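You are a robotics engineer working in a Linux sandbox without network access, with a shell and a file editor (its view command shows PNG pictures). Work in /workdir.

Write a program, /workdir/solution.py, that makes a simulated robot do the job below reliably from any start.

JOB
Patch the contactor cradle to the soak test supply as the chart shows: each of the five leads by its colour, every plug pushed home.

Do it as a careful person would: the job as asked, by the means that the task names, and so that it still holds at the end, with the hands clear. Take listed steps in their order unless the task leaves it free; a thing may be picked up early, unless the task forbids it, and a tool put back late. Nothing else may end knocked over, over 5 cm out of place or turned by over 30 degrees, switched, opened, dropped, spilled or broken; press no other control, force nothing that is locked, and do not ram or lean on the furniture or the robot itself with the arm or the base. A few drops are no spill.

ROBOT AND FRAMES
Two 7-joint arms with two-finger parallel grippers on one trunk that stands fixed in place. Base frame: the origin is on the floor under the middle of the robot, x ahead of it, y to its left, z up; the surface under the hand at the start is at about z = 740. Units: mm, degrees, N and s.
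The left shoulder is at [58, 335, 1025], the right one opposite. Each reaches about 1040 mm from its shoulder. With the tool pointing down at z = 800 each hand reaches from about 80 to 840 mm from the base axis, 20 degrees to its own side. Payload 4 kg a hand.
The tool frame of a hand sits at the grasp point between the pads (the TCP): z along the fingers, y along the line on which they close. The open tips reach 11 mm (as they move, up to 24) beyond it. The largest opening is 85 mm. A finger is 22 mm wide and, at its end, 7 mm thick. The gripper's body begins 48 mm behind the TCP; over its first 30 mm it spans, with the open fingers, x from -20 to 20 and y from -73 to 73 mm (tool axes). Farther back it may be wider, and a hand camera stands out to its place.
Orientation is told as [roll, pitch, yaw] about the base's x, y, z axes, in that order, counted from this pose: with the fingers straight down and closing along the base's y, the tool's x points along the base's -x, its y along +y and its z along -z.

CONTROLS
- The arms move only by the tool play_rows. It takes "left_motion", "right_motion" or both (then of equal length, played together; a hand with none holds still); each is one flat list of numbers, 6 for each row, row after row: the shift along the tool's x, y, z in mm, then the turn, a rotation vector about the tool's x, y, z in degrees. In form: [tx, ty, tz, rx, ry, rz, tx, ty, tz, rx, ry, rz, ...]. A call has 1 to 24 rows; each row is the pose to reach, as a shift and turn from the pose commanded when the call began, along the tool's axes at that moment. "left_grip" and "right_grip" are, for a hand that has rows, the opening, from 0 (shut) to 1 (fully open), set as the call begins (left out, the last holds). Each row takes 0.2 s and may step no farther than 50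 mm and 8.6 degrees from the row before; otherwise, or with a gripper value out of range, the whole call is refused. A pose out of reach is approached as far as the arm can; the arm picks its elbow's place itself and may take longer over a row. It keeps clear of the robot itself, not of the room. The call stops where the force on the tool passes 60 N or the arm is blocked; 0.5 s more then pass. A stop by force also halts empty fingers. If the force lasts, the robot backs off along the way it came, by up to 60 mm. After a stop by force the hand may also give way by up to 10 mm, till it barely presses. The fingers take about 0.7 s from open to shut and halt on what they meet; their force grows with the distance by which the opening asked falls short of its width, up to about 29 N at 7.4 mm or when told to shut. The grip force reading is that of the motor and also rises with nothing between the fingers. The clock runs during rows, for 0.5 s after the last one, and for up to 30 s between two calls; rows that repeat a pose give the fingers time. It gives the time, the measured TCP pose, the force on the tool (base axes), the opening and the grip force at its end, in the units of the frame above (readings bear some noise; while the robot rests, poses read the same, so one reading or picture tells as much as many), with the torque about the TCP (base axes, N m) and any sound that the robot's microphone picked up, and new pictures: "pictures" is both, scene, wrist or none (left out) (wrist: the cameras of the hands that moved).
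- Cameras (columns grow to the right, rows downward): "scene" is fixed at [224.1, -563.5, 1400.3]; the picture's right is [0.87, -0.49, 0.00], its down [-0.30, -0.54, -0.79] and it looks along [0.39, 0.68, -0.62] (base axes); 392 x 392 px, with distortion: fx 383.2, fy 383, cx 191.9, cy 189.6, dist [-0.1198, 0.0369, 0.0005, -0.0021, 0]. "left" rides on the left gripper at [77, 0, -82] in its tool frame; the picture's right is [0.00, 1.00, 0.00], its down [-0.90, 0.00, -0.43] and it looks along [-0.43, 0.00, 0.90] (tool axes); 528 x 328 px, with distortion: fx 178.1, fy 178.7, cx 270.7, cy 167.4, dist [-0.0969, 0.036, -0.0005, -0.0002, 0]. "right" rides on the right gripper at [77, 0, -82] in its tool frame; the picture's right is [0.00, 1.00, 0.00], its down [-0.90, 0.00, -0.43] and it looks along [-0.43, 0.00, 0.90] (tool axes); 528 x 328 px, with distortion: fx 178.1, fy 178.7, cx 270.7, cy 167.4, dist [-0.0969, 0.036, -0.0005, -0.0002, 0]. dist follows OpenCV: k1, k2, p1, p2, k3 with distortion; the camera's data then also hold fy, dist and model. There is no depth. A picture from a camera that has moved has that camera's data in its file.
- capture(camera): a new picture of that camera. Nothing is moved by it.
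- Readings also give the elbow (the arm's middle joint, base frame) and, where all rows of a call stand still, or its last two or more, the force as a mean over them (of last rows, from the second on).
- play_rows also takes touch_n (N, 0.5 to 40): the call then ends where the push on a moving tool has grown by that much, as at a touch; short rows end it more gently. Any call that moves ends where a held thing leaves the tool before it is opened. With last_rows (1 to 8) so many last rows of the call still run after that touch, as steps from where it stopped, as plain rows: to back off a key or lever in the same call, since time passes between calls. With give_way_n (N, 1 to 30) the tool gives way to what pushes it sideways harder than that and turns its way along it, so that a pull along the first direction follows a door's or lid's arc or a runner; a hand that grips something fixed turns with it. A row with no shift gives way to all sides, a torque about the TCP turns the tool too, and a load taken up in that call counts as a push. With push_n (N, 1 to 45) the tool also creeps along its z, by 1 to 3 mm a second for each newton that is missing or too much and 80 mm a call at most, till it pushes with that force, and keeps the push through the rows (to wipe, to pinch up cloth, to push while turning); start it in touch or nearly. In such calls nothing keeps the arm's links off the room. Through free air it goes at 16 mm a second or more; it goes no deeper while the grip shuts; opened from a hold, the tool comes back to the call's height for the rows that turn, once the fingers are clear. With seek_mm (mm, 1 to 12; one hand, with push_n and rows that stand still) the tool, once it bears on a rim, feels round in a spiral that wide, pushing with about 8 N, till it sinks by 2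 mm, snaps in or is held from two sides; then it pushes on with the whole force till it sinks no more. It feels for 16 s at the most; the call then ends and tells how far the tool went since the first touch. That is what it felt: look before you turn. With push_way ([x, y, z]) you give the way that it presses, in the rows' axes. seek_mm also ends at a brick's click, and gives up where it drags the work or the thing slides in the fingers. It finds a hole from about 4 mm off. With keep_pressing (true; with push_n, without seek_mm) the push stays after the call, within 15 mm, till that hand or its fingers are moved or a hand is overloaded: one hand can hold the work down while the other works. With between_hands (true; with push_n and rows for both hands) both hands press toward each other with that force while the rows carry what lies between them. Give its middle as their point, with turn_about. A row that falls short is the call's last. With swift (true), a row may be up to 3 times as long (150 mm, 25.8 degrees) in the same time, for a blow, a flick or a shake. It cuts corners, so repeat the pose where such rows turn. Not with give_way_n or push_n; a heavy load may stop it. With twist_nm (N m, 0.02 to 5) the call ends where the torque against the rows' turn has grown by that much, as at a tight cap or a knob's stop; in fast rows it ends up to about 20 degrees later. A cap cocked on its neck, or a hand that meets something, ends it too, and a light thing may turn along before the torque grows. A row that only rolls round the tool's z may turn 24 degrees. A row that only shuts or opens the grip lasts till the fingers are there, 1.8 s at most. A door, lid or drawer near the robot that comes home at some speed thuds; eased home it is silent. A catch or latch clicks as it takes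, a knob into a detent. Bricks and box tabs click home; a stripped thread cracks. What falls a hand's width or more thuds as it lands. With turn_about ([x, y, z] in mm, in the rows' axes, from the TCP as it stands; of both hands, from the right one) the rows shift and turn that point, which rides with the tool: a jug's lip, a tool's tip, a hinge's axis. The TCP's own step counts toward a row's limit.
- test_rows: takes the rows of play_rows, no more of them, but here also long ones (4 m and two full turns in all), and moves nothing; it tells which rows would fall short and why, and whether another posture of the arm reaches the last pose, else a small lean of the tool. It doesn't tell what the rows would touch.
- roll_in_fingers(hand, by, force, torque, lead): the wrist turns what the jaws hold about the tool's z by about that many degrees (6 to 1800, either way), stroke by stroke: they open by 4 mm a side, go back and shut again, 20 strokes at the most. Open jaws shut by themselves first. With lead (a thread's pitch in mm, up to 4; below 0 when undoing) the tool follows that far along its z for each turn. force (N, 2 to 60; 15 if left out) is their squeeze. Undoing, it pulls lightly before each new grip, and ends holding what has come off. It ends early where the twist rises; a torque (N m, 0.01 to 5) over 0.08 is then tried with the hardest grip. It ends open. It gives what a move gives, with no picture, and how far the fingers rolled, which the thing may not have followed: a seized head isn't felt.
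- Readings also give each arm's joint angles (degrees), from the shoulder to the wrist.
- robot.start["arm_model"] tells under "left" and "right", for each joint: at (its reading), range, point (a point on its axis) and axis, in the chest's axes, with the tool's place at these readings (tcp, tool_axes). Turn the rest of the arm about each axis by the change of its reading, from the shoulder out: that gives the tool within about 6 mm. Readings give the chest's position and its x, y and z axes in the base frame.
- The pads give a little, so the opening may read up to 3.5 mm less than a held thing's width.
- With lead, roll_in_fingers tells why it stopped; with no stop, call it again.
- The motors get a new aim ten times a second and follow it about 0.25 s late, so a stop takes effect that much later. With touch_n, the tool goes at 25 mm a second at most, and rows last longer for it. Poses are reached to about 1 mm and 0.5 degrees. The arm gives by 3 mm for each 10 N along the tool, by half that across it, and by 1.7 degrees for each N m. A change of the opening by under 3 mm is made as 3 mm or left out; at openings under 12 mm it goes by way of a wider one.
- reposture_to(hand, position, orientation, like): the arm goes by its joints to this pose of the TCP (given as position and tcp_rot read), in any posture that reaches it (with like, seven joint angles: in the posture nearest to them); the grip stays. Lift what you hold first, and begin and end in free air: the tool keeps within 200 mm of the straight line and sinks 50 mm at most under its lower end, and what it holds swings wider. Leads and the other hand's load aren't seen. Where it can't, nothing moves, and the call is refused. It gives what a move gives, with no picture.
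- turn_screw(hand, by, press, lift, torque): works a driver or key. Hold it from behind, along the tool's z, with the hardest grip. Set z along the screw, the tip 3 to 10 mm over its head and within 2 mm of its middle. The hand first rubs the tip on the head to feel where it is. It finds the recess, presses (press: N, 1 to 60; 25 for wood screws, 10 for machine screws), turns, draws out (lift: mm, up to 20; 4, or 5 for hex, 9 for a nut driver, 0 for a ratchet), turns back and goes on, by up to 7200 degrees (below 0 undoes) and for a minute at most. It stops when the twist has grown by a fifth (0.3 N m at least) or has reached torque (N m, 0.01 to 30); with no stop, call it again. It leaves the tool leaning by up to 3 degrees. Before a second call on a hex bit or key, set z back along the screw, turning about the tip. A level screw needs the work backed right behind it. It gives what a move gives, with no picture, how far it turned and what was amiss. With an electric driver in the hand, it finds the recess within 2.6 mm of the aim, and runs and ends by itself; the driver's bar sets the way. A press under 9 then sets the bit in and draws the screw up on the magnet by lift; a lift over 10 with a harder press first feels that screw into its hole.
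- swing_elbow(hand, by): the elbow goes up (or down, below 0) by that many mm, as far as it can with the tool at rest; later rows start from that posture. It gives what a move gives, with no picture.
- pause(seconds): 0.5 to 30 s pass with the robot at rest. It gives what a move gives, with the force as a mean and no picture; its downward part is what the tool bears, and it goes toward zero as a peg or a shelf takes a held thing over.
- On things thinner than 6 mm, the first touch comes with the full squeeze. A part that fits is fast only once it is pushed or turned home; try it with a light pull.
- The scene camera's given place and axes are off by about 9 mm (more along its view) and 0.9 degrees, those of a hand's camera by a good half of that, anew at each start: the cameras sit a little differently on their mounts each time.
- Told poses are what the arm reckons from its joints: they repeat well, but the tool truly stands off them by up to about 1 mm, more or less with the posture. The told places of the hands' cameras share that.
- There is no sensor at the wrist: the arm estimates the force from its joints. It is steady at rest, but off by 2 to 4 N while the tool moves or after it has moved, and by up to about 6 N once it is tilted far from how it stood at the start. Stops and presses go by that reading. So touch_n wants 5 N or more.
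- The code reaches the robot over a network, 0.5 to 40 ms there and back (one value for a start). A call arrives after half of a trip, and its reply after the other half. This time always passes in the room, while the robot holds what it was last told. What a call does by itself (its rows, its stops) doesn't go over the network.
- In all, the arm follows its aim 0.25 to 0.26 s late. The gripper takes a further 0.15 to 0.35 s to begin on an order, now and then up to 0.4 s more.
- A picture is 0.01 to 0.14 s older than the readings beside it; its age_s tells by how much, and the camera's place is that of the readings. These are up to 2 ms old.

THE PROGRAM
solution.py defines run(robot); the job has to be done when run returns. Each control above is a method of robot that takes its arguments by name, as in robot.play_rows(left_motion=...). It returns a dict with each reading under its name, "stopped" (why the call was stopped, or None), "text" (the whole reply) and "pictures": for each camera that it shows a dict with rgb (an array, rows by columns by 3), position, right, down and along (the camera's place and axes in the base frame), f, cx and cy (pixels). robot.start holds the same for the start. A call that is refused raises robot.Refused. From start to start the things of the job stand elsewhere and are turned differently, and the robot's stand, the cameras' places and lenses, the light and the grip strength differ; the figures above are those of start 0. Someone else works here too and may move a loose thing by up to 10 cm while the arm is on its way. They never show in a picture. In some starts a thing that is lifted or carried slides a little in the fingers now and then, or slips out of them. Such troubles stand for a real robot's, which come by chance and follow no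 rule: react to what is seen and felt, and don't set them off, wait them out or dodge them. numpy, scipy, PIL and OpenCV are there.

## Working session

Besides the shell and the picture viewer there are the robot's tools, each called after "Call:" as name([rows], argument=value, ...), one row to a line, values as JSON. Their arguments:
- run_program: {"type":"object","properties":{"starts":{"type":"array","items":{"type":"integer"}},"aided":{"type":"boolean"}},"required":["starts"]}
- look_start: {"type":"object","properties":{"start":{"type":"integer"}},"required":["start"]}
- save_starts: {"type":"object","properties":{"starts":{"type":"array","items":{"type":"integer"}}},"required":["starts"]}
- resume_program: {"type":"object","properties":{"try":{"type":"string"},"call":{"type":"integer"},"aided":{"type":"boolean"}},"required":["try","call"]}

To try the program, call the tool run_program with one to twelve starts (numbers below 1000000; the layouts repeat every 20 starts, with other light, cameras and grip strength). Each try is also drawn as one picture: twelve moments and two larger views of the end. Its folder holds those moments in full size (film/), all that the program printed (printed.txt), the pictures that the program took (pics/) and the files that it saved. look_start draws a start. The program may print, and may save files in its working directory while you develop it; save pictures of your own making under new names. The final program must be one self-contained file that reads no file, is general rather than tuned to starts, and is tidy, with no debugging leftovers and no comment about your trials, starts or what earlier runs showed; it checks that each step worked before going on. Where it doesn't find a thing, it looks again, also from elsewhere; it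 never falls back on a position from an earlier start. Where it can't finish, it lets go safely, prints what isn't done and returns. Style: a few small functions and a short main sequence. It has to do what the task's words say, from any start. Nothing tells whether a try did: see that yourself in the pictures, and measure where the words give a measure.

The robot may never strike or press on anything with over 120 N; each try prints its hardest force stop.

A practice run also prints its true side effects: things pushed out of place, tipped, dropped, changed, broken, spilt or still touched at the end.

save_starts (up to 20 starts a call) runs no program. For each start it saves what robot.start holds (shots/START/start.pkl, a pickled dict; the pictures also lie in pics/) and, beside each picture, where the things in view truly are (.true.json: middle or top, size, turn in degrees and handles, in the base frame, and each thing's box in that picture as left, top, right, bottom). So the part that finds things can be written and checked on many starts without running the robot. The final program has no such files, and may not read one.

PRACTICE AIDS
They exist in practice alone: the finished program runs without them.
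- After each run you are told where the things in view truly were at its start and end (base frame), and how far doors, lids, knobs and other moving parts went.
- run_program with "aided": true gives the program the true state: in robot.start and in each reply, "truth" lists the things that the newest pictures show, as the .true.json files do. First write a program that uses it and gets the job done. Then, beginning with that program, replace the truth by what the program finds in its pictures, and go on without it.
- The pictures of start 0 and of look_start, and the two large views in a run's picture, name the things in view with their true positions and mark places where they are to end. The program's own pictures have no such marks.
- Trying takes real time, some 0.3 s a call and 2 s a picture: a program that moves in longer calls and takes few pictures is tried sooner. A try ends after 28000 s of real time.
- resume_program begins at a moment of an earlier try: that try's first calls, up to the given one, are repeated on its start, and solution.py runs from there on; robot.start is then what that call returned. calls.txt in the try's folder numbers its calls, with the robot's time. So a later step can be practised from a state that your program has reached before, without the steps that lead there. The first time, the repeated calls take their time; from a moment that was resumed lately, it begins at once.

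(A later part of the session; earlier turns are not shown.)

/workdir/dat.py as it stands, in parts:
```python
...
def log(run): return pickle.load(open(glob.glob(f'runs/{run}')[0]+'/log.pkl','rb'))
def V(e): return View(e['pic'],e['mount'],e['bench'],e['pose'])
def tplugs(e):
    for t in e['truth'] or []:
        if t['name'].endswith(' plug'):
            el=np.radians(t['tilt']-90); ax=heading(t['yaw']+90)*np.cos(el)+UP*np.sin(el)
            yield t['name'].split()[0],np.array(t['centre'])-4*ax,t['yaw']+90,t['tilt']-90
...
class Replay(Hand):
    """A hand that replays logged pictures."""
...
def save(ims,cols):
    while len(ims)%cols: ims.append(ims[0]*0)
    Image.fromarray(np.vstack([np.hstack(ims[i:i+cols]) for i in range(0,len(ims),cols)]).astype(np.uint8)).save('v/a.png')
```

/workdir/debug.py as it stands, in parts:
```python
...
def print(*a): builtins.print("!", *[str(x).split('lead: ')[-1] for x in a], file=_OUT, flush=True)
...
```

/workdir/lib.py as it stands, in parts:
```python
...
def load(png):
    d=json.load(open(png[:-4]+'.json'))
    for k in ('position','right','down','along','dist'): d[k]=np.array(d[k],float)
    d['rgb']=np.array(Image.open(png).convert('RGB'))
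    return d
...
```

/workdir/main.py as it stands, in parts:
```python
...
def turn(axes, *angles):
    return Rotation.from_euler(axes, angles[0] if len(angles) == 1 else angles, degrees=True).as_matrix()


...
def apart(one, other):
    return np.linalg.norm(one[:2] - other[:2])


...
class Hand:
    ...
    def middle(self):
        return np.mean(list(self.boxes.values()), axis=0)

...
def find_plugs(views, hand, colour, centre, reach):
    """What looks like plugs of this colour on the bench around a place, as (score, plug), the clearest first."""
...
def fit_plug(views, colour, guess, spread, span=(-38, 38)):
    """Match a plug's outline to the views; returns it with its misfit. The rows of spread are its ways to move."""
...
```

Call:
run_program(starts=[0,19,3,16,7,12,1,14], aided=true)

```text
start 0: the program ran to its end; ended at 907 s after 725 calls; force stops 0; side effects: soak grey lead is still touched; picture: runs/013_start0/film.png
truly, at the start (base frame, mm): brown lead middle [340.0, -3.0, 743.0]; brown plug middle [451.0, 64.0, 746.0], turned -69.0 degrees; brown plug middle [468.0, 19.0, 746.0], turned -69.0 degrees; black lead middle [325.0, -160.0, 744.0]; black plug middle [451.0, -127.0, 747.0], turned -86.0 degrees; black plug middle [455.0, -174.0, 746.0], turned -86.0 degrees; grey lead middle [481.0, 217.0, 744.0]; grey plug middle [570.0, 313.0, 746.0], turned -54.0 degrees; grey plug middle [599.0, 274.0, 746.0], turned -54.0 degrees; red lead middle [414.0, 162.0, 743.0]; red plug middle [540.0, 195.0, 747.0], turned -85.0 degrees; red plug middle [544.0, 148.0, 746.0], turned -85.0 degrees; blue lead middle [395.0, -96.0, 743.0]; blue plug middle [524.0, -45.0, 746.0], turned -77.0 degrees; blue plug middle [517.0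, -95.0, 746.0], turned -76.0 degrees; grease pen middle [610.0, -270.0, 795.0], turned -90.0 degrees
truly, at the end (base frame, mm): brown lead middle [482.0, 69.0, 761.0]; brown plug middle [582.0, 212.0, 778.0], turned -90.0 degrees; brown plug middle [582.0, -34.0, 778.0], turned -90.0 degrees; black lead middle [531.0, 8.0, 779.0]; black plug middle [582.0, -70.0, 778.0], turned -90.0 degrees; black plug middle [581.0, 176.0, 778.0], turned -89.0 degrees; grey lead middle [499.0, 18.0, 785.0]; grey plug middle [582.0, -105.0, 778.0], turned 89.0 degrees; grey plug middle [548.0, 190.0, 746.0], turned 150.0 degrees; red lead middle [458.0, 58.0, 756.0]; red plug middle [582.0, 104.0, 778.0], turned -90.0 degrees; red plug middle [582.0, 2.0, 778.0], turned -90.0 degrees; blue lead middle [465.0, -37.0, 758.0]; blue plug middle [582.0, 68.0, 778.0], turned -90.0 degrees; blue plug middle [582.0, -142.0, 778.0], turned -90.0 degrees; grease pen middle [610.0, -270.0, 795.0], turned -90.0 degrees

start 19: the program ran to its end; ended at 597 s after 471 calls; force stops 0; side effects: none; picture: runs/013_start19/film.png
truly, at the start (base frame, mm): brown lead middle [354.0, -34.0, 743.0]; brown plug middle [469.0, 26.0, 746.0], turned -73.0 degrees; brown plug middle [483.0, -20.0, 746.0], turned -73.0 degrees; black lead middle [348.0, -230.0, 743.0]; black plug middle [476.0, -207.0, 746.0], turned -90.0 degrees; black plug middle [476.0, -255.0, 746.0], turned -90.0 degrees; grey lead middle [431.0, 260.0, 743.0]; grey plug middle [562.0, 273.0, 746.0], turned -98.0 degrees; grey plug middle [555.0, 225.0, 746.0], turned -98.0 degrees; red lead middle [306.0, 96.0, 743.0]; red plug middle [434.0, 120.0, 746.0], turned -90.0 degrees; red plug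 middle [434.0, 72.0, 746.0], turned -90.0 degrees; blue lead middle [362.0, -137.0, 743.0]; blue plug middle [486.0, -97.0, 746.0], turned -83.0 degrees; blue plug middle [492.0, -145.0, 746.0], turned -83.0 degrees; grease pen middle [560.0, -320.0, 795.0], turned -90.0 degrees
truly, at the end (base frame, mm): brown lead middle [421.0, 42.0, 760.0]; brown plug middle [532.0, 162.0, 778.0], turned -90.0 degrees; brown plug middle [532.0, -84.0, 778.0], turned -91.0 degrees; black lead middle [437.0, -2.0, 776.0]; black plug middle [532.0, -120.0, 778.0], turned -90.0 degrees; black plug middle [532.0, 126.0, 778.0], turned -89.0 degrees; grey lead middle [432.0, -29.0, 774.0]; grey plug middle [532.0, -156.0, 778.0], turned -90.0 degrees; grey plug middle [532.0, 90.0, 778.0], turned -90.0 degrees; red lead middle [408.0, 0.0, 755.0]; red plug middle [532.0, 54.0, 778.0], turned -90.0 degrees; red plug middle [532.0, -48.0, 778.0], turned -90.0 degrees; blue lead middle [415.0, -85.0, 759.0]; blue plug middle [532.0, 18.0, 778.0], turned -90.0 degrees; blue plug middle [532.0, -192.0, 778.0], turned -90.0 degrees; black thumb nut middle [390.0, 489.0, 855.0], turned -90.0 degrees

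start 3: the program ran to its end; ended at 799 s after 626 calls; force stops 0; side effects: none; picture: runs/013_start3/film.png
truly, at the start (base frame, mm): brown lead middle [370.0, 47.0, 744.0]; brown plug middle [500.0, 66.0, 746.0], turned -94.0 degrees; brown plug middle [496.0, 18.0, 746.0], turned -95.0 degrees; black lead middle [314.0, -77.0, 743.0]; black plug middle [431.0, -134.0, 746.0], turned -126.0 degrees; black plug middle [402.0, -172.0, 746.0], turned -126.0 degrees; grey lead middle [456.0, 355.0, 756.0]; grey plug middle [574.0, 304.0, 746.0], turned -127.0 degrees; grey plug middle [545.0, 266.0, 746.0], turned -127.0 degrees; red lead middle [404.0, 188.0, 743.0]; red plug middle [534.0, 196.0, 746.0], turned -97.0 degrees; red plug middle [529.0, 149.0, 746.0], turned -97.0 degrees; blue lead middle [363.0, -5.0, 743.0]; blue plug middle [488.0, -31.0, 746.0], turned -110.0 degrees; blue plug middle [479.0, -68.0, 746.0], turned -110.0 degrees; grease pen middle [610.0, -270.0, 795.0], turned -90.0 degrees
truly, at the end (base frame, mm): brown lead middle [471.0, 89.0, 760.0]; brown plug middle [582.0, 212.0, 778.0], turned -90.0 degrees; brown plug middle [582.0, -34.0, 778.0], turned -90.0 degrees; black lead middle [559.0, 72.0, 833.0]; black plug middle [582.0, 176.0, 778.0], turned -109.0 degrees; black plug middle [582.0, -70.0, 778.0], turned -90.0 degrees; grey lead middle [484.0, 22.0, 775.0]; grey plug middle [582.0, -106.0, 778.0], turned -89.0 degrees; grey plug middle [582.0, 140.0, 778.0], turned -90.0 degrees; red lead middle [457.0, 49.0, 755.0]; red plug middle [582.0, 104.0, 778.0], turned -90.0 degrees; red plug middle [582.0, 2.0, 778.0], turned -90.0 degrees; blue lead middle [465.0, -37.0, 759.0]; blue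 plug middle [582.0, 68.0, 778.0], turned -90.0 degrees; blue plug middle [582.0, -142.0, 778.0], turned -90.0 degrees; black thumb nut middle [440.0, 539.0, 855.0], turned -90.0 degrees

start 16: the program ran to its end; ended at 772 s after 602 calls; force stops 0; side effects: none; picture: runs/013_start16/film.png
truly, at the start (base frame, mm): brown lead middle [412.0, 80.0, 743.0]; brown plug middle [538.0, 112.0, 746.0], turned -86.0 degrees; brown plug middle [541.0, 64.0, 746.0], turned -86.0 degrees; black lead middle [379.0, -157.0, 743.0]; black plug middle [490.0, -102.0, 747.0], turned -80.0 degrees; black plug middle [511.0, -137.0, 746.0], turned -73.0 degrees; grey lead middle [406.0, 262.0, 744.0]; grey plug middle [521.0, 304.0, 746.0], turned -81.0 degrees; grey plug middle [541.0, 266.0, 746.0], turned -87.0 degrees; red lead middle [405.0, 229.0, 745.0]; red plug middle [545.0, 206.0, 746.0], turned -104.0 degrees; red plug middle [504.0, 165.0, 746.0], turned -105.0 degrees; blue lead middle [419.0, -77.0, 744.0]; blue plug middle [522.0, 6.0, 746.0], turned -62.0 degrees; blue plug middle [541.0, -37.0, 746.0], turned -60.0 degrees; grease pen middle [610.0, -220.0, 795.0], turned -90.0 degrees
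truly, at the end (base frame, mm): brown lead middle [481.0, 117.0, 759.0]; brown plug middle [582.0, 262.0, 778.0], turned -90.0 degrees; brown plug middle [582.0, 16.0, 778.0], turned -90.0 degrees; black lead middle [511.0, 105.0, 771.0]; black plug middle [582.0, 226.0, 778.0], turned -90.0 degrees; black plug middle [582.0, -20.0, 778.0], turned -91.0 degrees; grey lead middle [483.0, 70.0, 778.0]; grey plug middle [582.0, -56.0, 778.0], turned -90.0 degrees; grey plug middle [582.0, 190.0, 778.0], turned -90.0 degrees; red lead middle [467.0, 92.0, 765.0]; red plug middle [582.0, 154.0, 778.0], turned -90.0 degrees; red plug middle [582.0, 52.0, 778.0], turned -90.0 degrees; blue lead middle [467.0, 20.0, 760.0]; blue plug middle [582.0, 118.0, 778.0], turned -90.0 degrees; blue plug middle [582.0, -92.0, 778.0], turned -90.0 degrees; scrap tray middle [375.0, 460.0, 753.0], turned -90.0 degrees

start 7: the program ran to its end; ended at 607 s after 467 calls; force stops 0; side effects: none; picture: runs/013_start7/film.png
truly, at the start (base frame, mm): brown lead middle [399.0, 42.0, 743.0]; brown plug middle [526.0, 45.0, 746.0], turned -99.0 degrees; brown plug middle [524.0, -3.0, 746.0], turned -101.0 degrees; black lead middle [388.0, -178.0, 743.0]; black plug middle [517.0, -160.0, 746.0], turned -93.0 degrees; black plug middle [514.0, -208.0, 746.0], turned -93.0 degrees; grey lead middle [383.0, 236.0, 743.0]; grey plug middle [498.0, 297.0, 746.0], turned -73.0 degrees; grey plug middle [513.0, 251.0, 746.0], turned -73.0 degrees; red lead middle [403.0, 135.0, 743.0]; red plug middle [530.0, 167.0, 746.0], turned -82.0 degrees; red plug middle [531.0, 123.0, 746.0], turned -86.0 degrees; blue lead middle [415.0, -75.0, 743.0]; blue plug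 middle [544.0, -56.0, 746.0], turned -92.0 degrees; blue plug middle [542.0, -104.0, 746.0], turned -92.0 degrees; black thumb nut middle [440.0, 539.0, 855.0], turned -90.0 degrees
truly, at the end (base frame, mm): brown lead middle [471.0, 90.0, 760.0]; brown plug middle [582.0, 212.0, 778.0], turned -90.0 degrees; brown plug middle [582.0, -34.0, 778.0], turned -90.0 degrees; black lead middle [486.0, 49.0, 776.0]; black plug middle [582.0, -70.0, 778.0], turned -90.0 degrees; black plug middle [582.0, 176.0, 778.0], turned -90.0 degrees; grey lead middle [483.0, 21.0, 775.0]; grey plug middle [582.0, -106.0, 778.0], turned -90.0 degrees; grey plug middle [582.0, 140.0, 778.0], turned -90.0 degrees; red lead middle [458.0, 47.0, 755.0]; red plug middle [582.0, 104.0, 778.0], turned -90.0 degrees; red plug middle [582.0, 2.0, 778.0], turned -90.0 degrees; blue lead middle [465.0, -37.0, 759.0]; blue plug middle [582.0, 68.0, 778.0], turned -90.0 degrees; blue plug middle [582.0, -142.0, 778.0], turned -90.0 degrees; black thumb nut middle [440.0, 539.0, 855.0], turned -90.0 degrees

start 12: the program ran to its end; ended at 647 s after 501 calls; force stops 0; side effects: none; picture: runs/013_start12/film.png
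truly, at the start (base frame, mm): brown lead middle [406.0, -18.0, 743.0]; brown plug middle [537.0, -13.0, 746.0], turned -96.0 degrees; brown plug middle [529.0, -60.0, 746.0], turned -99.0 degrees; black lead middle [365.0, -205.0, 743.0]; black plug middle [495.0, -205.0, 746.0], turned -101.0 degrees; black plug middle [486.0, -253.0, 746.0], turned -101.0 degrees; grey lead middle [363.0, 171.0, 743.0]; grey plug middle [485.0, 218.0, 746.0], turned -79.0 degrees; grey plug middle [494.0, 171.0, 746.0], turned -79.0 degrees; red lead middle [363.0, 33.0, 744.0]; red plug middle [477.0, 92.0, 746.0], turned -70.0 degrees; red plug middle [494.0, 50.0, 746.0], turned -75.0 degrees; blue lead middle [393.0, -92.0, 743.0]; blue plug middle [523.0, -100.0, 746.0], turned -104.0 degrees; blue plug middle [511.0, -147.0, 746.0], turned -104.0 degrees; black thumb nut middle [440.0, 489.0, 855.0], turned -90.0 degrees
truly, at the end (base frame, mm): brown lead middle [482.0, 27.0, 767.0]; brown plug middle [582.0, 162.0, 778.0], turned -90.0 degrees; brown plug middle [582.0, -84.0, 778.0], turned -90.0 degrees; black lead middle [485.0, 1.0, 776.0]; black plug middle [582.0, -120.0, 778.0], turned -90.0 degrees; black plug middle [582.0, 126.0, 778.0], turned -90.0 degrees; grey lead middle [477.0, -25.0, 768.0]; grey plug middle [582.0, -156.0, 778.0], turned -90.0 degrees; grey plug middle [582.0, 90.0, 778.0], turned -90.0 degrees; red lead middle [458.0, -6.0, 756.0]; red plug middle [582.0, 54.0, 778.0], turned -90.0 degrees; red plug middle [582.0, -48.0, 778.0], turned -90.0 degrees; blue lead middle [465.0, -87.0, 758.0]; blue plug middle [582.0, 18.0, 778.0], turned -90.0 degrees; blue plug middle [582.0, -192.0, 778.0], turned -90.0 degrees; black thumb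 nut middle [440.0, 489.0, 855.0], turned -90.0 degrees

start 1: the program ran to its end; ended at 594 s after 468 calls; force stops 0; side effects: none; picture: runs/013_start1/film.png
truly, at the start (base frame, mm): brown lead middle [347.0, -37.0, 743.0]; brown plug middle [467.0, 11.0, 746.0], turned -79.0 degrees; brown plug middle [477.0, -36.0, 746.0], turned -79.0 degrees; black lead middle [354.0, -242.0, 743.0]; black plug middle [470.0, -184.0, 746.0], turned -74.0 degrees; black plug middle [484.0, -230.0, 746.0], turned -74.0 degrees; grey lead middle [315.0, 242.0, 743.0]; grey plug middle [444.0, 223.0, 746.0], turned -109.0 degrees; grey plug middle [428.0, 177.0, 746.0], turned -109.0 degrees; red lead middle [353.0, 127.0, 743.0]; red plug middle [482.0, 107.0, 746.0], turned -110.0 degrees; red plug middle [466.0, 62.0, 746.0], turned -110.0 degrees; blue lead middle [355.0, -129.0, 743.0]; blue plug middle [481.0, -95.0, 746.0], turned -85.0 degrees; blue plug middle [485.0, -143.0, 746.0], turned -85.0 degrees; burnt coil middle [445.0, 380.0, 757.0], turned -84.0 degrees
truly, at the end (base frame, mm): brown lead middle [421.0, 41.0, 760.0]; brown plug middle [532.0, 162.0, 778.0], turned -90.0 degrees; brown plug middle [532.0, -84.0, 778.0], turned -90.0 degrees; black lead middle [436.0, -2.0, 775.0]; black plug middle [532.0, -120.0, 778.0], turned -90.0 degrees; black plug middle [532.0, 126.0, 778.0], turned -90.0 degrees; grey lead middle [431.0, -30.0, 774.0]; grey plug middle [532.0, -156.0, 778.0], turned -90.0 degrees; grey plug middle [532.0, 90.0, 778.0], turned -90.0 degrees; red lead middle [408.0, 9.0, 755.0]; red plug middle [532.0, 54.0, 778.0], turned -90.0 degrees; red plug middle [532.0, -48.0, 778.0], turned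 -90.0 degrees; blue lead middle [416.0, -80.0, 758.0]; blue plug middle [532.0, 18.0, 778.0], turned -90.0 degrees; blue plug middle [532.0, -192.0, 778.0], turned -90.0 degrees; black thumb nut middle [390.0, 489.0, 855.0], turned -90.0 degrees

start 14: the program ran to its end; ended at 559 s after 444 calls; force stops 0; side effects: none; picture: runs/013_start14/film.png
truly, at the start (base frame, mm): brown lead middle [394.0, 111.0, 743.0]; brown plug middle [524.0, 120.0, 746.0], turned -96.0 degrees; brown plug middle [518.0, 73.0, 746.0], turned -96.0 degrees; black lead middle [381.0, -109.0, 743.0]; black plug middle [511.0, -107.0, 746.0], turned -100.0 degrees; black plug middle [503.0, -154.0, 746.0], turned -100.0 degrees; grey lead middle [340.0, 265.0, 744.0]; grey plug middle [462.0, 319.0, 746.0], turned -75.0 degrees; grey plug middle [466.0, 274.0, 746.0], turned -74.0 degrees; red lead middle [400.0, 202.0, 744.0]; red plug middle [528.0, 218.0, 746.0], turned -93.0 degrees; red plug middle [527.0, 174.0, 746.0], turned -91.0 degrees; blue lead middle [334.0, 13.0, 743.0]; blue plug middle [465.0, 12.0, 746.0], turned -101.0 degrees; blue plug middle [455.0, -35.0, 746.0], turned -101.0 degrees; black thumb nut middle [440.0, 589.0, 855.0], turned -90.0 degrees
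truly, at the end (base frame, mm): brown lead middle [476.0, 122.0, 760.0]; brown plug middle [582.0, 262.0, 778.0], turned -90.0 degrees; brown plug middle [582.0, 16.0, 778.0], turned -90.0 degrees; black lead middle [485.0, 101.0, 774.0]; black plug middle [582.0, -20.0, 778.0], turned -90.0 degrees; black plug middle [582.0, 226.0, 778.0], turned -90.0 degrees; grey lead middle [475.0, 82.0, 764.0]; grey plug middle [582.0, -56.0, 778.0], turned -90.0 degrees; grey plug middle [582.0, 190.0, 778.0], turned -90.0 degrees; red lead middle [458.0, 98.0, 756.0]; red plug middle [582.0, 154.0, 778.0], turned -90.0 degrees; red plug middle [582.0, 52.0, 778.0], turned -90.0 degrees; blue lead middle [465.0, 13.0, 758.0]; blue plug middle [582.0, 118.0, 778.0], turned -90.0 degrees; blue plug middle [582.0, -92.0, 778.0], turned -90.0 degrees; black thumb nut middle [440.0, 589.0, 855.0], turned -90.0 degrees
```

```bash
cd /workdir && python show.py '013_*' | cut -c1-330
```

```text
== 013_start0 END 907.4 cpu 63
  E grey l p85 c345 [-13 220 0 52 0] [-1 0 0 0] | G 1000/1000[0 0] | S 348 go_down touch [0 2 4] | ! INWAY
  E grey l p90 c360 [-13 220 0 52 0] [-1 0 0 0] | G 1000/1000[0 0] | S 363 go_down touch [-2 0 3] | ! INWAY
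  E grey l p95 c375 [-13 220 0 52 0] [-1 0 0 0] | G 1000/1000[0 0] | S 378 go_down touch [0 0 3] | ! INWAY
  E grey l p100 c390 [-13 219 0 52 0] [-1 0 0 0] | G 1000/1000[0 0] | S 393 go_down touch [0 1 3] | ! INWAY
  E grey l p109 c413 [-52 245 0 -126 0] [-13 0 0 0] | G 1/1[0 0] | I [-14 -1 0 0] | P 23.5[-4.5 -1.0] | C L3 None
  E grey l p119 c456 [-39 116 6 -23 -8] [-7 -1 -4 0] | G 44/44[-6 3] | ! the cord was not found
  E grey l p126 c472 [-39 117 7 -24 -8] [-6 -1 -4 0] | G 43/43[-6 3] | ! the cord was not found
  E grey l p133 c488 [-39 117 7 -23 -9] [-6 -1 -4 0] | G 43/43[-3 3] | T tug
  E grey l p138 c507 [-108 108 7 147 -8] [-1 1 -1 -16] | G 3/3[3 0] | I [-2 0 -5 -4] | P 1.7 x2 | P 1.5 x2 | P 1.6 x2 | P 1.5 | P 19.8s[1.0 3.1]
  E grey l p146 c587 [-30 161 0 56 0] [-2 0 0 0] | G 1000/1000[0 0] | S 593 tug touch [4 0 -2] | T tug | C L3 None
  E grey l p171 c650 [-29 157 0 41 0] [-2 1 -1 0] | G 1000/1000[0 0] | T tug
  E grey l p176 c669 [-36 145 0 55 0] [-2 1 0 0] | G 1000/1000[0 0] | ! NOTCLOSED cord alone
  E grey l p181 c685 [-43 150 0 61 0] [-2 1 0 0] | G 103/103[-6 3] | S 691 tug touch [4 1 2] | T tug
  E grey l p186 c704 [-48 154 0 61 0] [-2 0 0 0] | G 80/80[0 3] | S 710 tug touch [3 3 -1] | T tug | ! NOTTHERE | ! TIME UP
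== 013_start1 END 594.3 cpu 36
  E red r p37 c131 [-82 78 0 -20 0] [-1 0 0 0] | G 0/0[0 0] | H 138 insert heard: thud | S 138 insert the held thing left the  [0 0 1] | ! the lead has caught on something
== 013_start12 END 646.9 cpu 39
  E red l p47 c169 [-121 107 0 24 0] [0 0 0 0] | G 15/15 slide[0 -14] | S 175 tug touch [0 0 1] | T tug
  E red l p52 c188 [-129 122 0 35 0] [0 0 0 0] | G 34/34[0 3] | T tug
  E red l p57 c207 [-156 99 0 43 0] [-1 0 0 0] | G 35/35[0 3] | ! the cord was not found
== 013_start14 END 559.3 cpu 33
== 013_start16 END 772.2 cpu 51
  E black r p69 c272 [-82 -179 0 -29 0] [-2 0 0 0] | G 7/32 slide[0 38] | ! NOTCLOSED plug alone
  E black l p74 c291 [-83 -220 0 -46 0] [-1 1 0 0] | G 5/5[0 3] | T tug
  E black r p79 c311 [-78 -174 0 -60 0] [-2 -1 0 -3] | G 10/45 slide[-15 -26] | S 316 go_down touch [-1 2 0] | ! INWAY
  E black r p88 c336 [-64 -169 0 -54 0] [-2 -1 0 -2] | G 13/68 slide[-15 -38] | T tug
  E black r p95 c359 [-105 -203 0 -62 0] [-1 -1 0 0] | G 4/4[3 3] | S 362 go_down touch [-1 2 2] | ! INWAY
  E black l p100 c375 [-105 -174 2 83 -1] [-5 -3 0 -9] | G 3/3[0 3] | ! INWAY
  E black l p105 c390 [-104 -174 2 83 -1] [-6 -3 0 -9] | G 3/3[0 3] | S 393 go_down touch [-3 -1 0] | ! NOTCLOSED cord alone
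== 013_start19 END 597.0 cpu 35
  E grey l p85 c349 [7 241 0 -8 0] [-1 0 0 0] | G 1000/1000[0 0] | T tug
== 013_start3 END 799.4 cpu 51
  E black l p69 c274 [-188 -167 2 -9 3] [-5 -3 -3 0] | G 2/2[3 0] | S 277 go_down touch [2 0 2] | ! INWAY
  E black r p76 c294 [-177 -169 0 -5 0] [7 1 0 0] | G 4/4[3 0] | S 297 go_down touch [0 -1 1] | ! INWAY
  E black r p83 c313 [-176 -168 0 -3 0] [7 1 0 0] | G 5/5[3 0] | ! NOTCLOSED cord alone
  E black r p92 c337 [-176 -168 0 -1 0] [6 1 0 0] | G 6/6[3 3] | S 340 go_down touch [0 -2 0] | ! INWAY
  E black r p101 c360 [-177 -167 0 -3 0] [7 2 0 0] | G 6/6[3 3] | ! NOTCLOSED cord alone
  E black r p110 c384 [-190 -169 2 -13 5] [-4 -1 -2 0] | G 7/18 slide[-30 0] | I [-3 1 -4 -5] | P 0.9 | P 1.4 | P 0.9 x5 | P 19.3s[0.2 2.3]
  E black l p118 c462 [-139 -162 0 -47 0] [-1 1 0 0] | G 29/44 slide[0 -26] | T tug
  E black r p123 c482 [-198 -198 0 -74 0] [-2 -1 0 0] | G 0/0[0 0] | I [-3 1 0 0] | P 16.9s[0.6 -0.4] | C L2 -2.8 [0 0 0 -1]
== 013_start7 END 607.3 cpu 34
  E brown l p29 c95 [-64 14 0 10 0] [0 -1 0 0] | G 0/0[0 0] | I [1 -1 0 0] | P 17.6s[-0.7 -0.2] | C L1 -2.7 [1 -1 0 0]
  E blue l p61 c235 [-47 -87 0 7 0] [0 -1 0 0] | G 28/28[-6 0] | T tug
```

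```bash
cd /workdir && grep '^[A-Z!]' runs/013_start0/log.txt | sed -n 42,52p; for r in 0 1 3 7 12 14 16 19; do echo -n "$r: "; grep -E '^(E|C) ' runs/013_start$r/log.txt | awk '/^E/{e=$2" "$6" "$7} /^C/&&e{printf "%s->%s; ", e,$2; e=""}' | sed 's/\[//g' | cut -c1-260; echo; done; python - <<'E'
from dat import *
ims=[]
for r in (0,1,3,7,12,14,16,19):
    L=log(f'013_start{r}'); i=[k for k,e in enumerate(L) if e['tag']=='seat_gap'][-10 if r else -1]
    import os
    f=sorted(glob.glob(f'runs/013_start{r}/film/*'))
    if r==0: print(f)
E
```

```text
C L2 -0.7 [-2 -0 -0 0]
E grey l p85 c345 [-13 220 0 52 0] [-1 0 -0 0]
G 1000/1000[0 0]
S 348 go_down the force on the tool ch [0 2 4]
! something is in the fingers' way
E grey l p90 c360 [-13 220 0 52 0] [-1 0 -0 0]
G 1000/1000[0 0]
S 363 go_down the force on the tool ch [-2 -0 3]
! something is in the fingers' way
E grey l p95 c375 [-13 220 0 52 0] [-1 0 -0 0]
G 1000/1000[0 -0]
0: brown -130 -17->1; brown -141 41->L1; red -55 113->A1; red -59 166->24V; blue -82 -131->A2; blue -71 -78->0V; black -147 -163->3; black -133 -221->L2; grey -52 245->L3; grey -108 108->5; grey -30 161->L1; 

1: brown -72 -22->1; brown -81 26->L1; red -66 124->24V; red -65 32->A1; blue -64 -128->A2; blue -67 -81->0V; black -78 -170->3; black -61 -217->L2; grey -121 194->L3; grey -99 241->5; 

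3: brown -102 -17->1; brown -96 32->L1; red -69 114->A1; red -60 161->24V; blue -120 -102->A2; blue -101 -58->0V; black -190 -169->3; black -198 -198->L2; grey -51 232->L3; grey -25 268->5; 

7: brown -74 -38->1; brown -64 14->L1; red -66 88->A1; red -66 132->24V; blue -57 -139->A2; blue -84 -78->0V; black -83 -195->3; black -88 -244->L2; grey -84 215->L3; grey -96 261->5; 

12: brown -70 -44->1; brown -58 4->L1; red -105 62->A1; red -156 99->24V; blue -85 -132->A2; blue -72 -82->0V; black -104 -190->3; black -109 -240->L2; grey -105 186->L3; grey -112 233->5; 

14: brown -80 -12->1; brown -73 37->L1; red -72 90->A1; red -33 139->24V; blue -143 -120->A2; blue -121 -61->0V; black -87 -192->3; black -94 -239->L2; grey -119 196->L3; grey -139 228->5; 

16: brown -57 -21->1; brown -60 26->L1; red -94 81->A1; red -46 131->24V; blue -56 -124->A2; blue -76 -80->0V; black -106 -204->3; black -99 -181->L2; grey -63 176->L3; grey -94 206->5; 

19: brown -65 -5->1; brown -79 41->L1; red -114 88->A1; red -110 139->24V; blue -56 -130->A2; blue -62 -82->0V; black -73 -192->3; black -70 -241->L2; grey -20 246->L3; grey 11 287->5; 

['runs/013_start0/film/00_0s.png', 'runs/013_start0/film/01_40s.png', 'runs/013_start0/film/02_80s.png', 'runs/013_start0/film/03_104s.png', 'runs/013_start0/film/04_154s.png', 'runs/013_start0/film/05_216s.png', 'runs/013_start0/film/06_304s.png', 'runs/013_start0/film/07_423s.png', 'runs/013_start0/film/08_583s.png', 'runs/013_start0/film/09_686s.png', 'runs/013_start0/film/10_804s.png', 'runs/013_start0/film/11_907s.png']
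```

View /workdir/runs/013_start3/film.png

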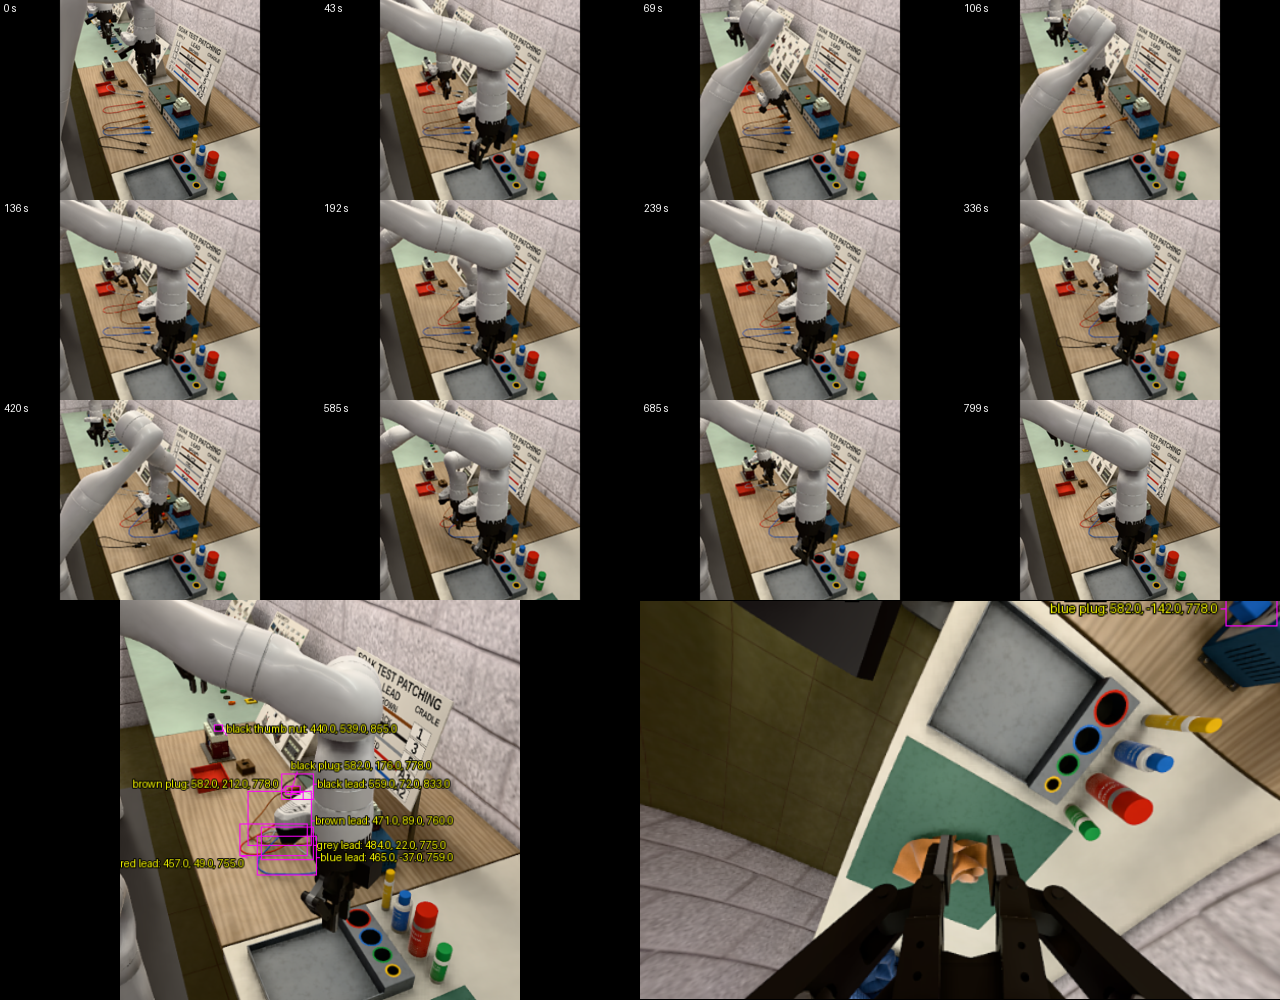

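```bash
cd /workdir && python - <<'E'
from dat import *
ims=[]
for r,ks in ((1,(-14,-8)),(3,(-16,-12)),(7,(-10,)),(12,(-10,)),(14,(-10,)),(16,(-10,)),(19,(-10,))):
    L=log(f'013_start{r}')
    for k in ks:
        im=L[k]['pic']['rgb'][::-1,::-1][50:].copy(); im=cv2.resize(im,None,fx=.9,fy=.9); cv2.putText(im,f'{r}',(4,16),0,0.55,(0,255,0),2); ims.append(im)
L=log('013_start0')
for k in (83,84,85,86,87,110):
    im=L[k]['pic']['rgb'][::-1,::-1][50:].copy(); im=cv2.resize(im,None,fx=.9,fy=.9); cv2.putText(im,f'0:{k}',(4,16),0,0.55,(0,255,0),2); ims.append(im)
save(ims,3)
E
```

```text
(no output)
```

View /workdir/v/a.png

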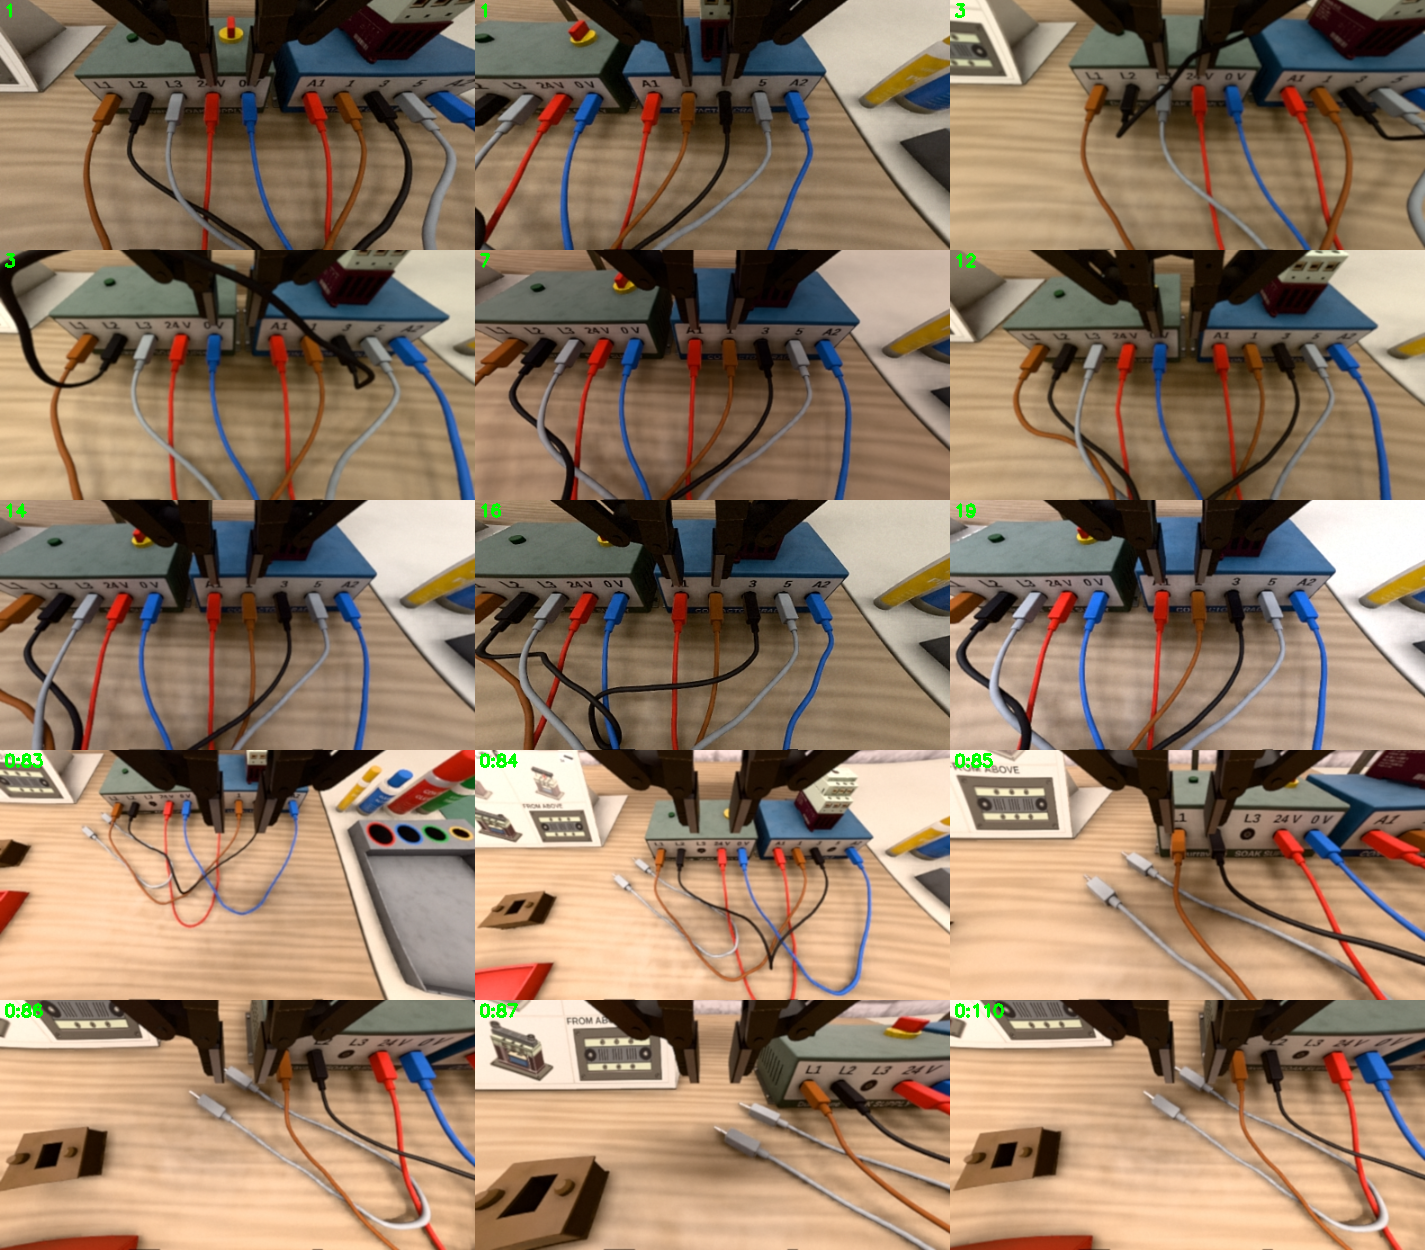

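```bash
cd /workdir && python ex.py 013_start3 black:69 black:76 black:110 013_start16 black:69 black:79 black:95 black:100 013_start12 red:47 red:52 red:57
```

```text
black:69 [ 406.7 -133.1  749.    -9.7    4.2] 1.5 1.5
black:76 [ 419.  -134.4  746.5   -5.3    0. ] 5.1 5.1
black:110 [ 406.9 -134.4  748.9  -11.5    5.4] 7.5 12.5
black:69 [514.1 -95.5 746.5 -29.1   0. ] 7.2 32.0
black:79 [517.9 -89.8 746.5 -59.6   0. ] 9.9 45.0
black:95 [ 490.8 -119.7  746.5  -62.3    0. ] 4.5 4.5
black:100 [489.9 -90.  748.2  83.4  -1.4] 3.0 3.0
red:47 [474.4  91.8 746.5  24.4   0. ] 14.7 15.0
red:52 [466.6 106.7 746.5  35.4   0. ] 33.5 33.5
red:57 [438.8  84.3 746.5  42.9   0. ] 35.1 35.1
```

View /workdir/v/a.png

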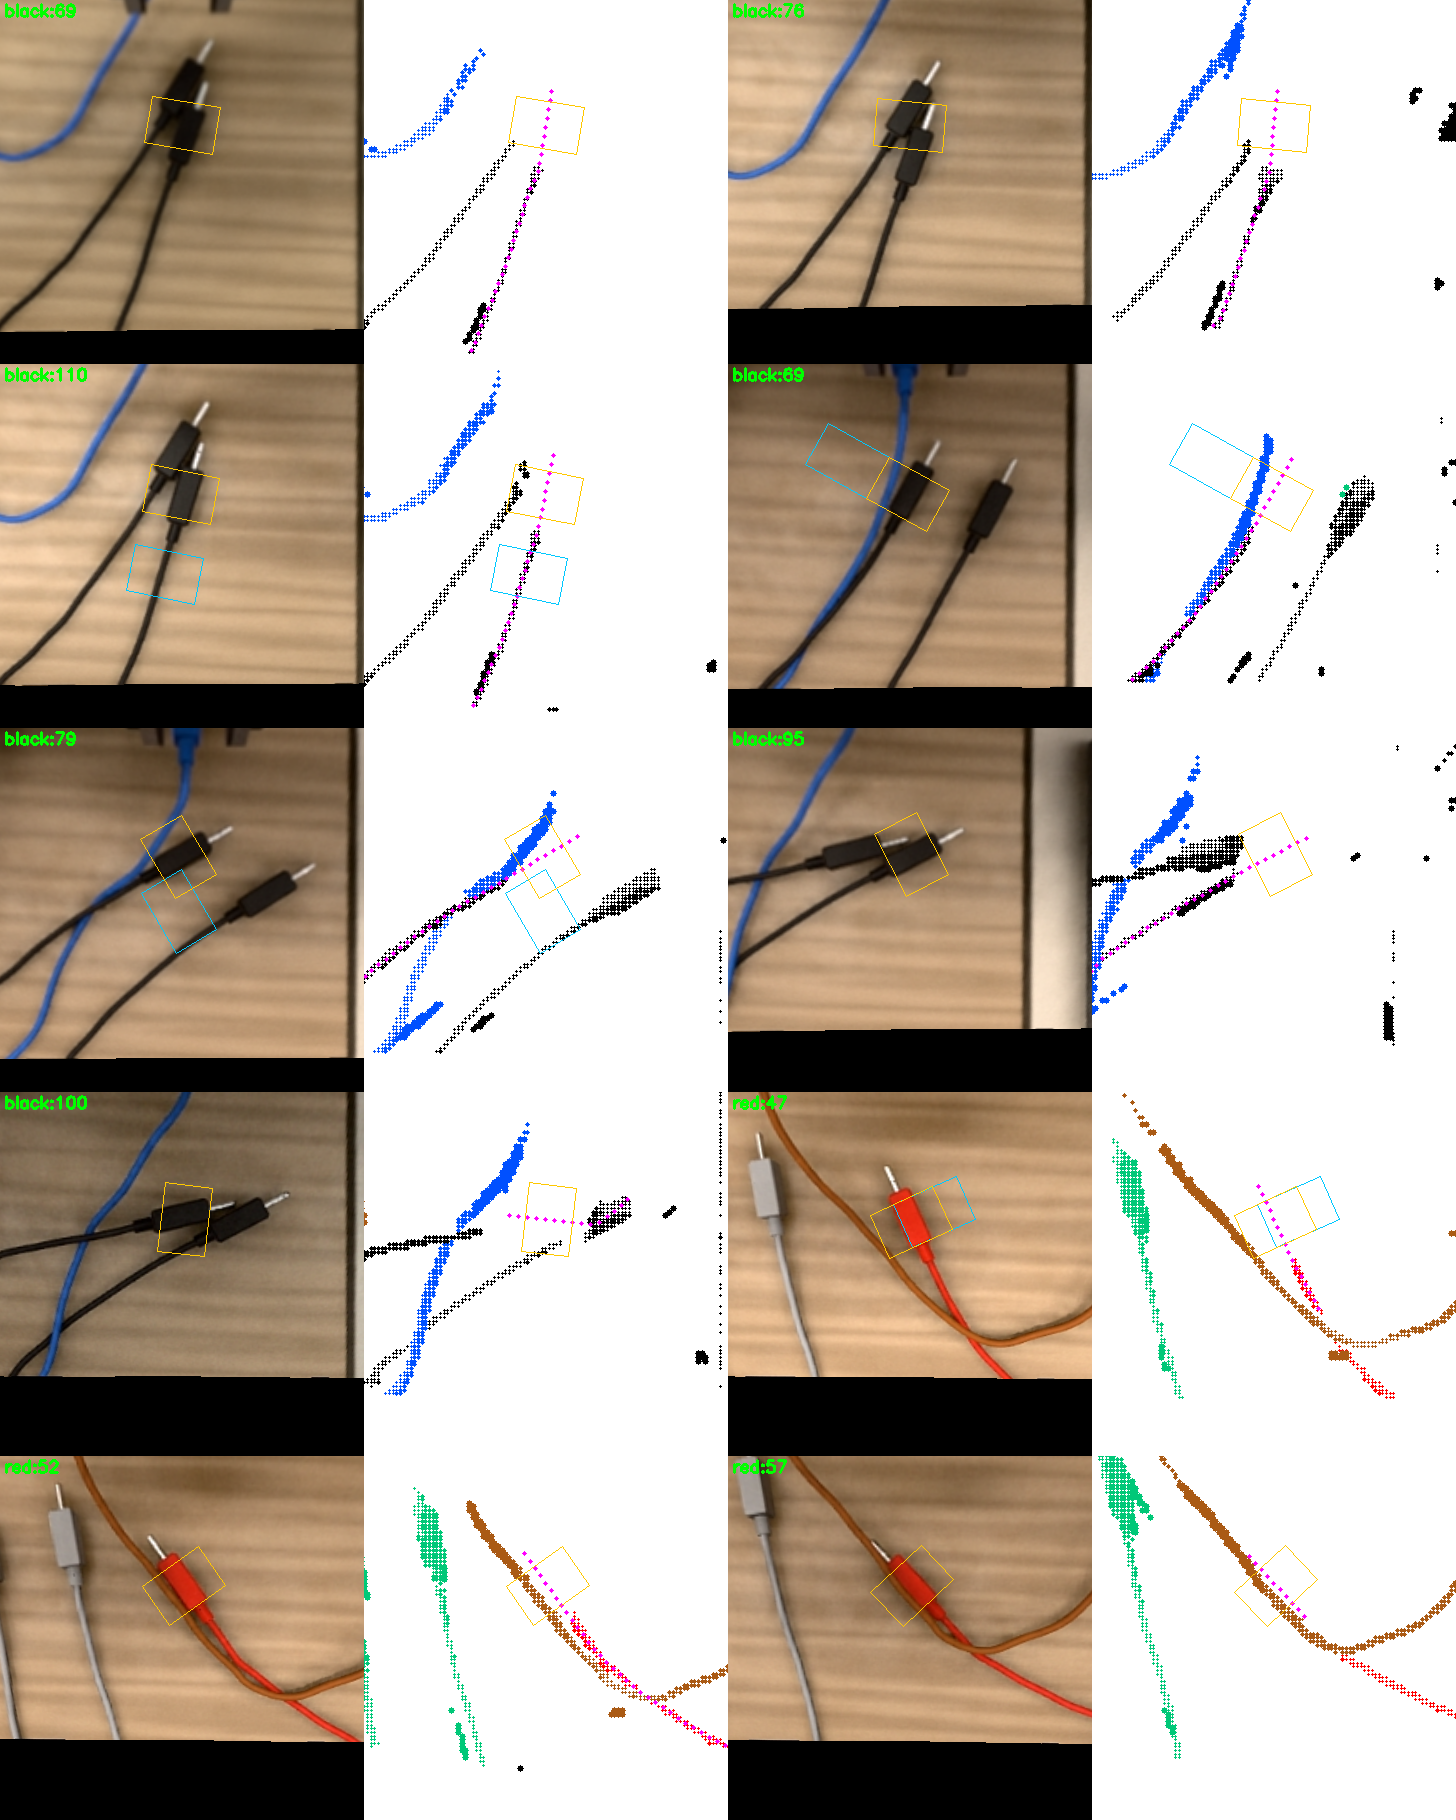

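```bash
cd /workdir && cat > t12.py <<'E'
from dat import *
import re,sys
def ecases(pat):
    for run in sorted(glob.glob('runs/'+pat)):
        L=log(run[5:])
        for l in open(run+'/log.txt'):
            m=re.match(r'E (\w+) . p(\d+) c\d+ \[(\S+) (\S+)',l)
            if m:
                i=int(m[2]); h=Replay(L,i); P=h.middle[:3]+turn('z',h.middle[3])@[float(m[3]),float(m[4]),0]
                T=[t for k in range(3) for t in tplugs(L[i+k]) if t[0]==m[1]]
                if T:
                    t=min(T,key=lambda t:apart(t[1],P)); yield run[5:],L,i,m[1],P,t
if __name__=='__main__':
  out=[]
  for pat in sys.argv[1:]:
    for run,L,i,c,P,t in ecases(pat):
        out.append((run,i,c,P,t,L[i:i+3]))
  pickle.dump(out,open('ecases.pkl','wb')); print(len(out))
E
python t12.py '012_*' '013_*' && cat > t13.py <<'E'
from dat import *
C=pickle.load(open('ecases.pkl','rb'))
def wrap(a): return (a+180)%360-180
n=0
for run,i,c,P,t,E in C:
    h=Replay(E,0); vs=[V(e) for e in E]
    G=[(s,p) for s,p in find_plugs(vs,h,c,P[:2],(80,80)) if apart(p,P)<22]
    if not G: print(run,i,c,'none'); continue
    s,g=G[0]
    F=[fit_plug(vs,c,g+[0,0,0,w,0],np.diag([5,5,2,10,5])) for w in (0,180)]
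    ratio=F[1][1]/F[0][1]; best=F[int(ratio<1)][0]
    # truth yaw is known mod 180 only: use the centre offset
    d=(t[1]-best[:3])@turn('z',best[3]); n+=1
    if ratio<1.25 or abs(d[0])>4 or abs(d[1])>2.5 or abs(wrap(2*(best[3]-t[2])))>16: print(run[2:],i,c,'score %.2f'%s,'g',g[3],'cost %.0f %.0f'%(F[0][1],F[1][1]),'yaw %.0f true %.0f'%(wrap(best[3]),wrap(t[2])),d.round())
print(n)
E
timeout 560 python t13.py
```

```text
181
2_start13 50 red score 1.14 g 60.0 cost 857 1064 yaw 55 true 38 [-1. -1.  2.]
2_start16 127 black score 1.01 g -20.0 cost 674 841 yaw -21 true -33 [-3. -5. -2.]
2_start16 145 grey score 0.82 g 120.0 cost 324 333 yaw 126 true 126 [ 5.  0. -0.]
2_start16 181 black score 1.21 g -90.0 cost 204 458 yaw -86 true 94 [ 6. -1.  1.]
3_start0 119 grey score 1.02 g -20.0 cost 505 519 yaw -23 true 154 [ 1. -1. -4.]
3_start0 126 grey score 1.02 g -20.0 cost 502 522 yaw -24 true 154 [ 2. -1. -4.]
3_start0 133 grey score 1.02 g -20.0 cost 474 487 yaw -23 true 154 [ 1. -1. -4.]
3_start0 138 grey score 0.94 g 140.0 cost 438 448 yaw 147 true 175 [-1. -1. -0.]
3_start0 146 grey score 1.18 g 50.0 cost 115 165 yaw 55 true -124 [5. 1. 0.]
3_start0 171 grey score 1.18 g 40.0 cost 128 174 yaw 41 true -139 [ 6.  1. -0.]
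3_start0 176 grey score 1.29 g 50.0 cost 121 180 yaw 54 true -125 [5. 1. 0.]
3_start0 181 grey score 1.28 g 60.0 cost 165 235 yaw 61 true -118 [6. 2. 0.]
3_start0 186 grey score 1.18 g 60.0 cost 153 213 yaw 60 true -119 [6. 0. 0.]
3_start16 74 black score 1.02 g -20.0 cost 680 840 yaw -23 true -46 [ 4. 11. -2.]
3_start16 100 black score 0.91 g 80.0 cost 864 956 yaw 83 true -76 [ 3. -2.  1.]
3_start16 105 black score 0.90 g 80.0 cost 839 902 yaw 83 true -77 [ 2. -1.  1.]
3_start3 69 black score 1.19 g 0.0 cost 521 580 yaw -4 true -20 [-15.  -2.  -3.]
3_start3 76 black score 1.09 g 0.0 cost 688 782 yaw -4 true -32 [ 6.  3. -1.]
3_start3 83 black score 1.09 g 0.0 cost 688 778 yaw -1 true -32 [ 6.  4. -1.]
3_start3 92 black score 1.09 g 0.0 cost 722 808 yaw -1 true -32 [ 5.  4. -1.]
3_start3 101 black score 1.11 g 0.0 cost 737 834 yaw -2 true -32 [ 7.  4. -2.]
3_start3 110 black score 0.98 g 0.0 cost 576 634 yaw -4 true -17 [-20.  -2.  -1.]
3_start3 118 black score 1.26 g -50.0 cost 127 425 yaw -47 true -150 [4. 4. 1.]
3_start3 123 black score 1.27 g -70.0 cost 115 388 yaw -75 true -166 [2. 3. 2.]
181
```

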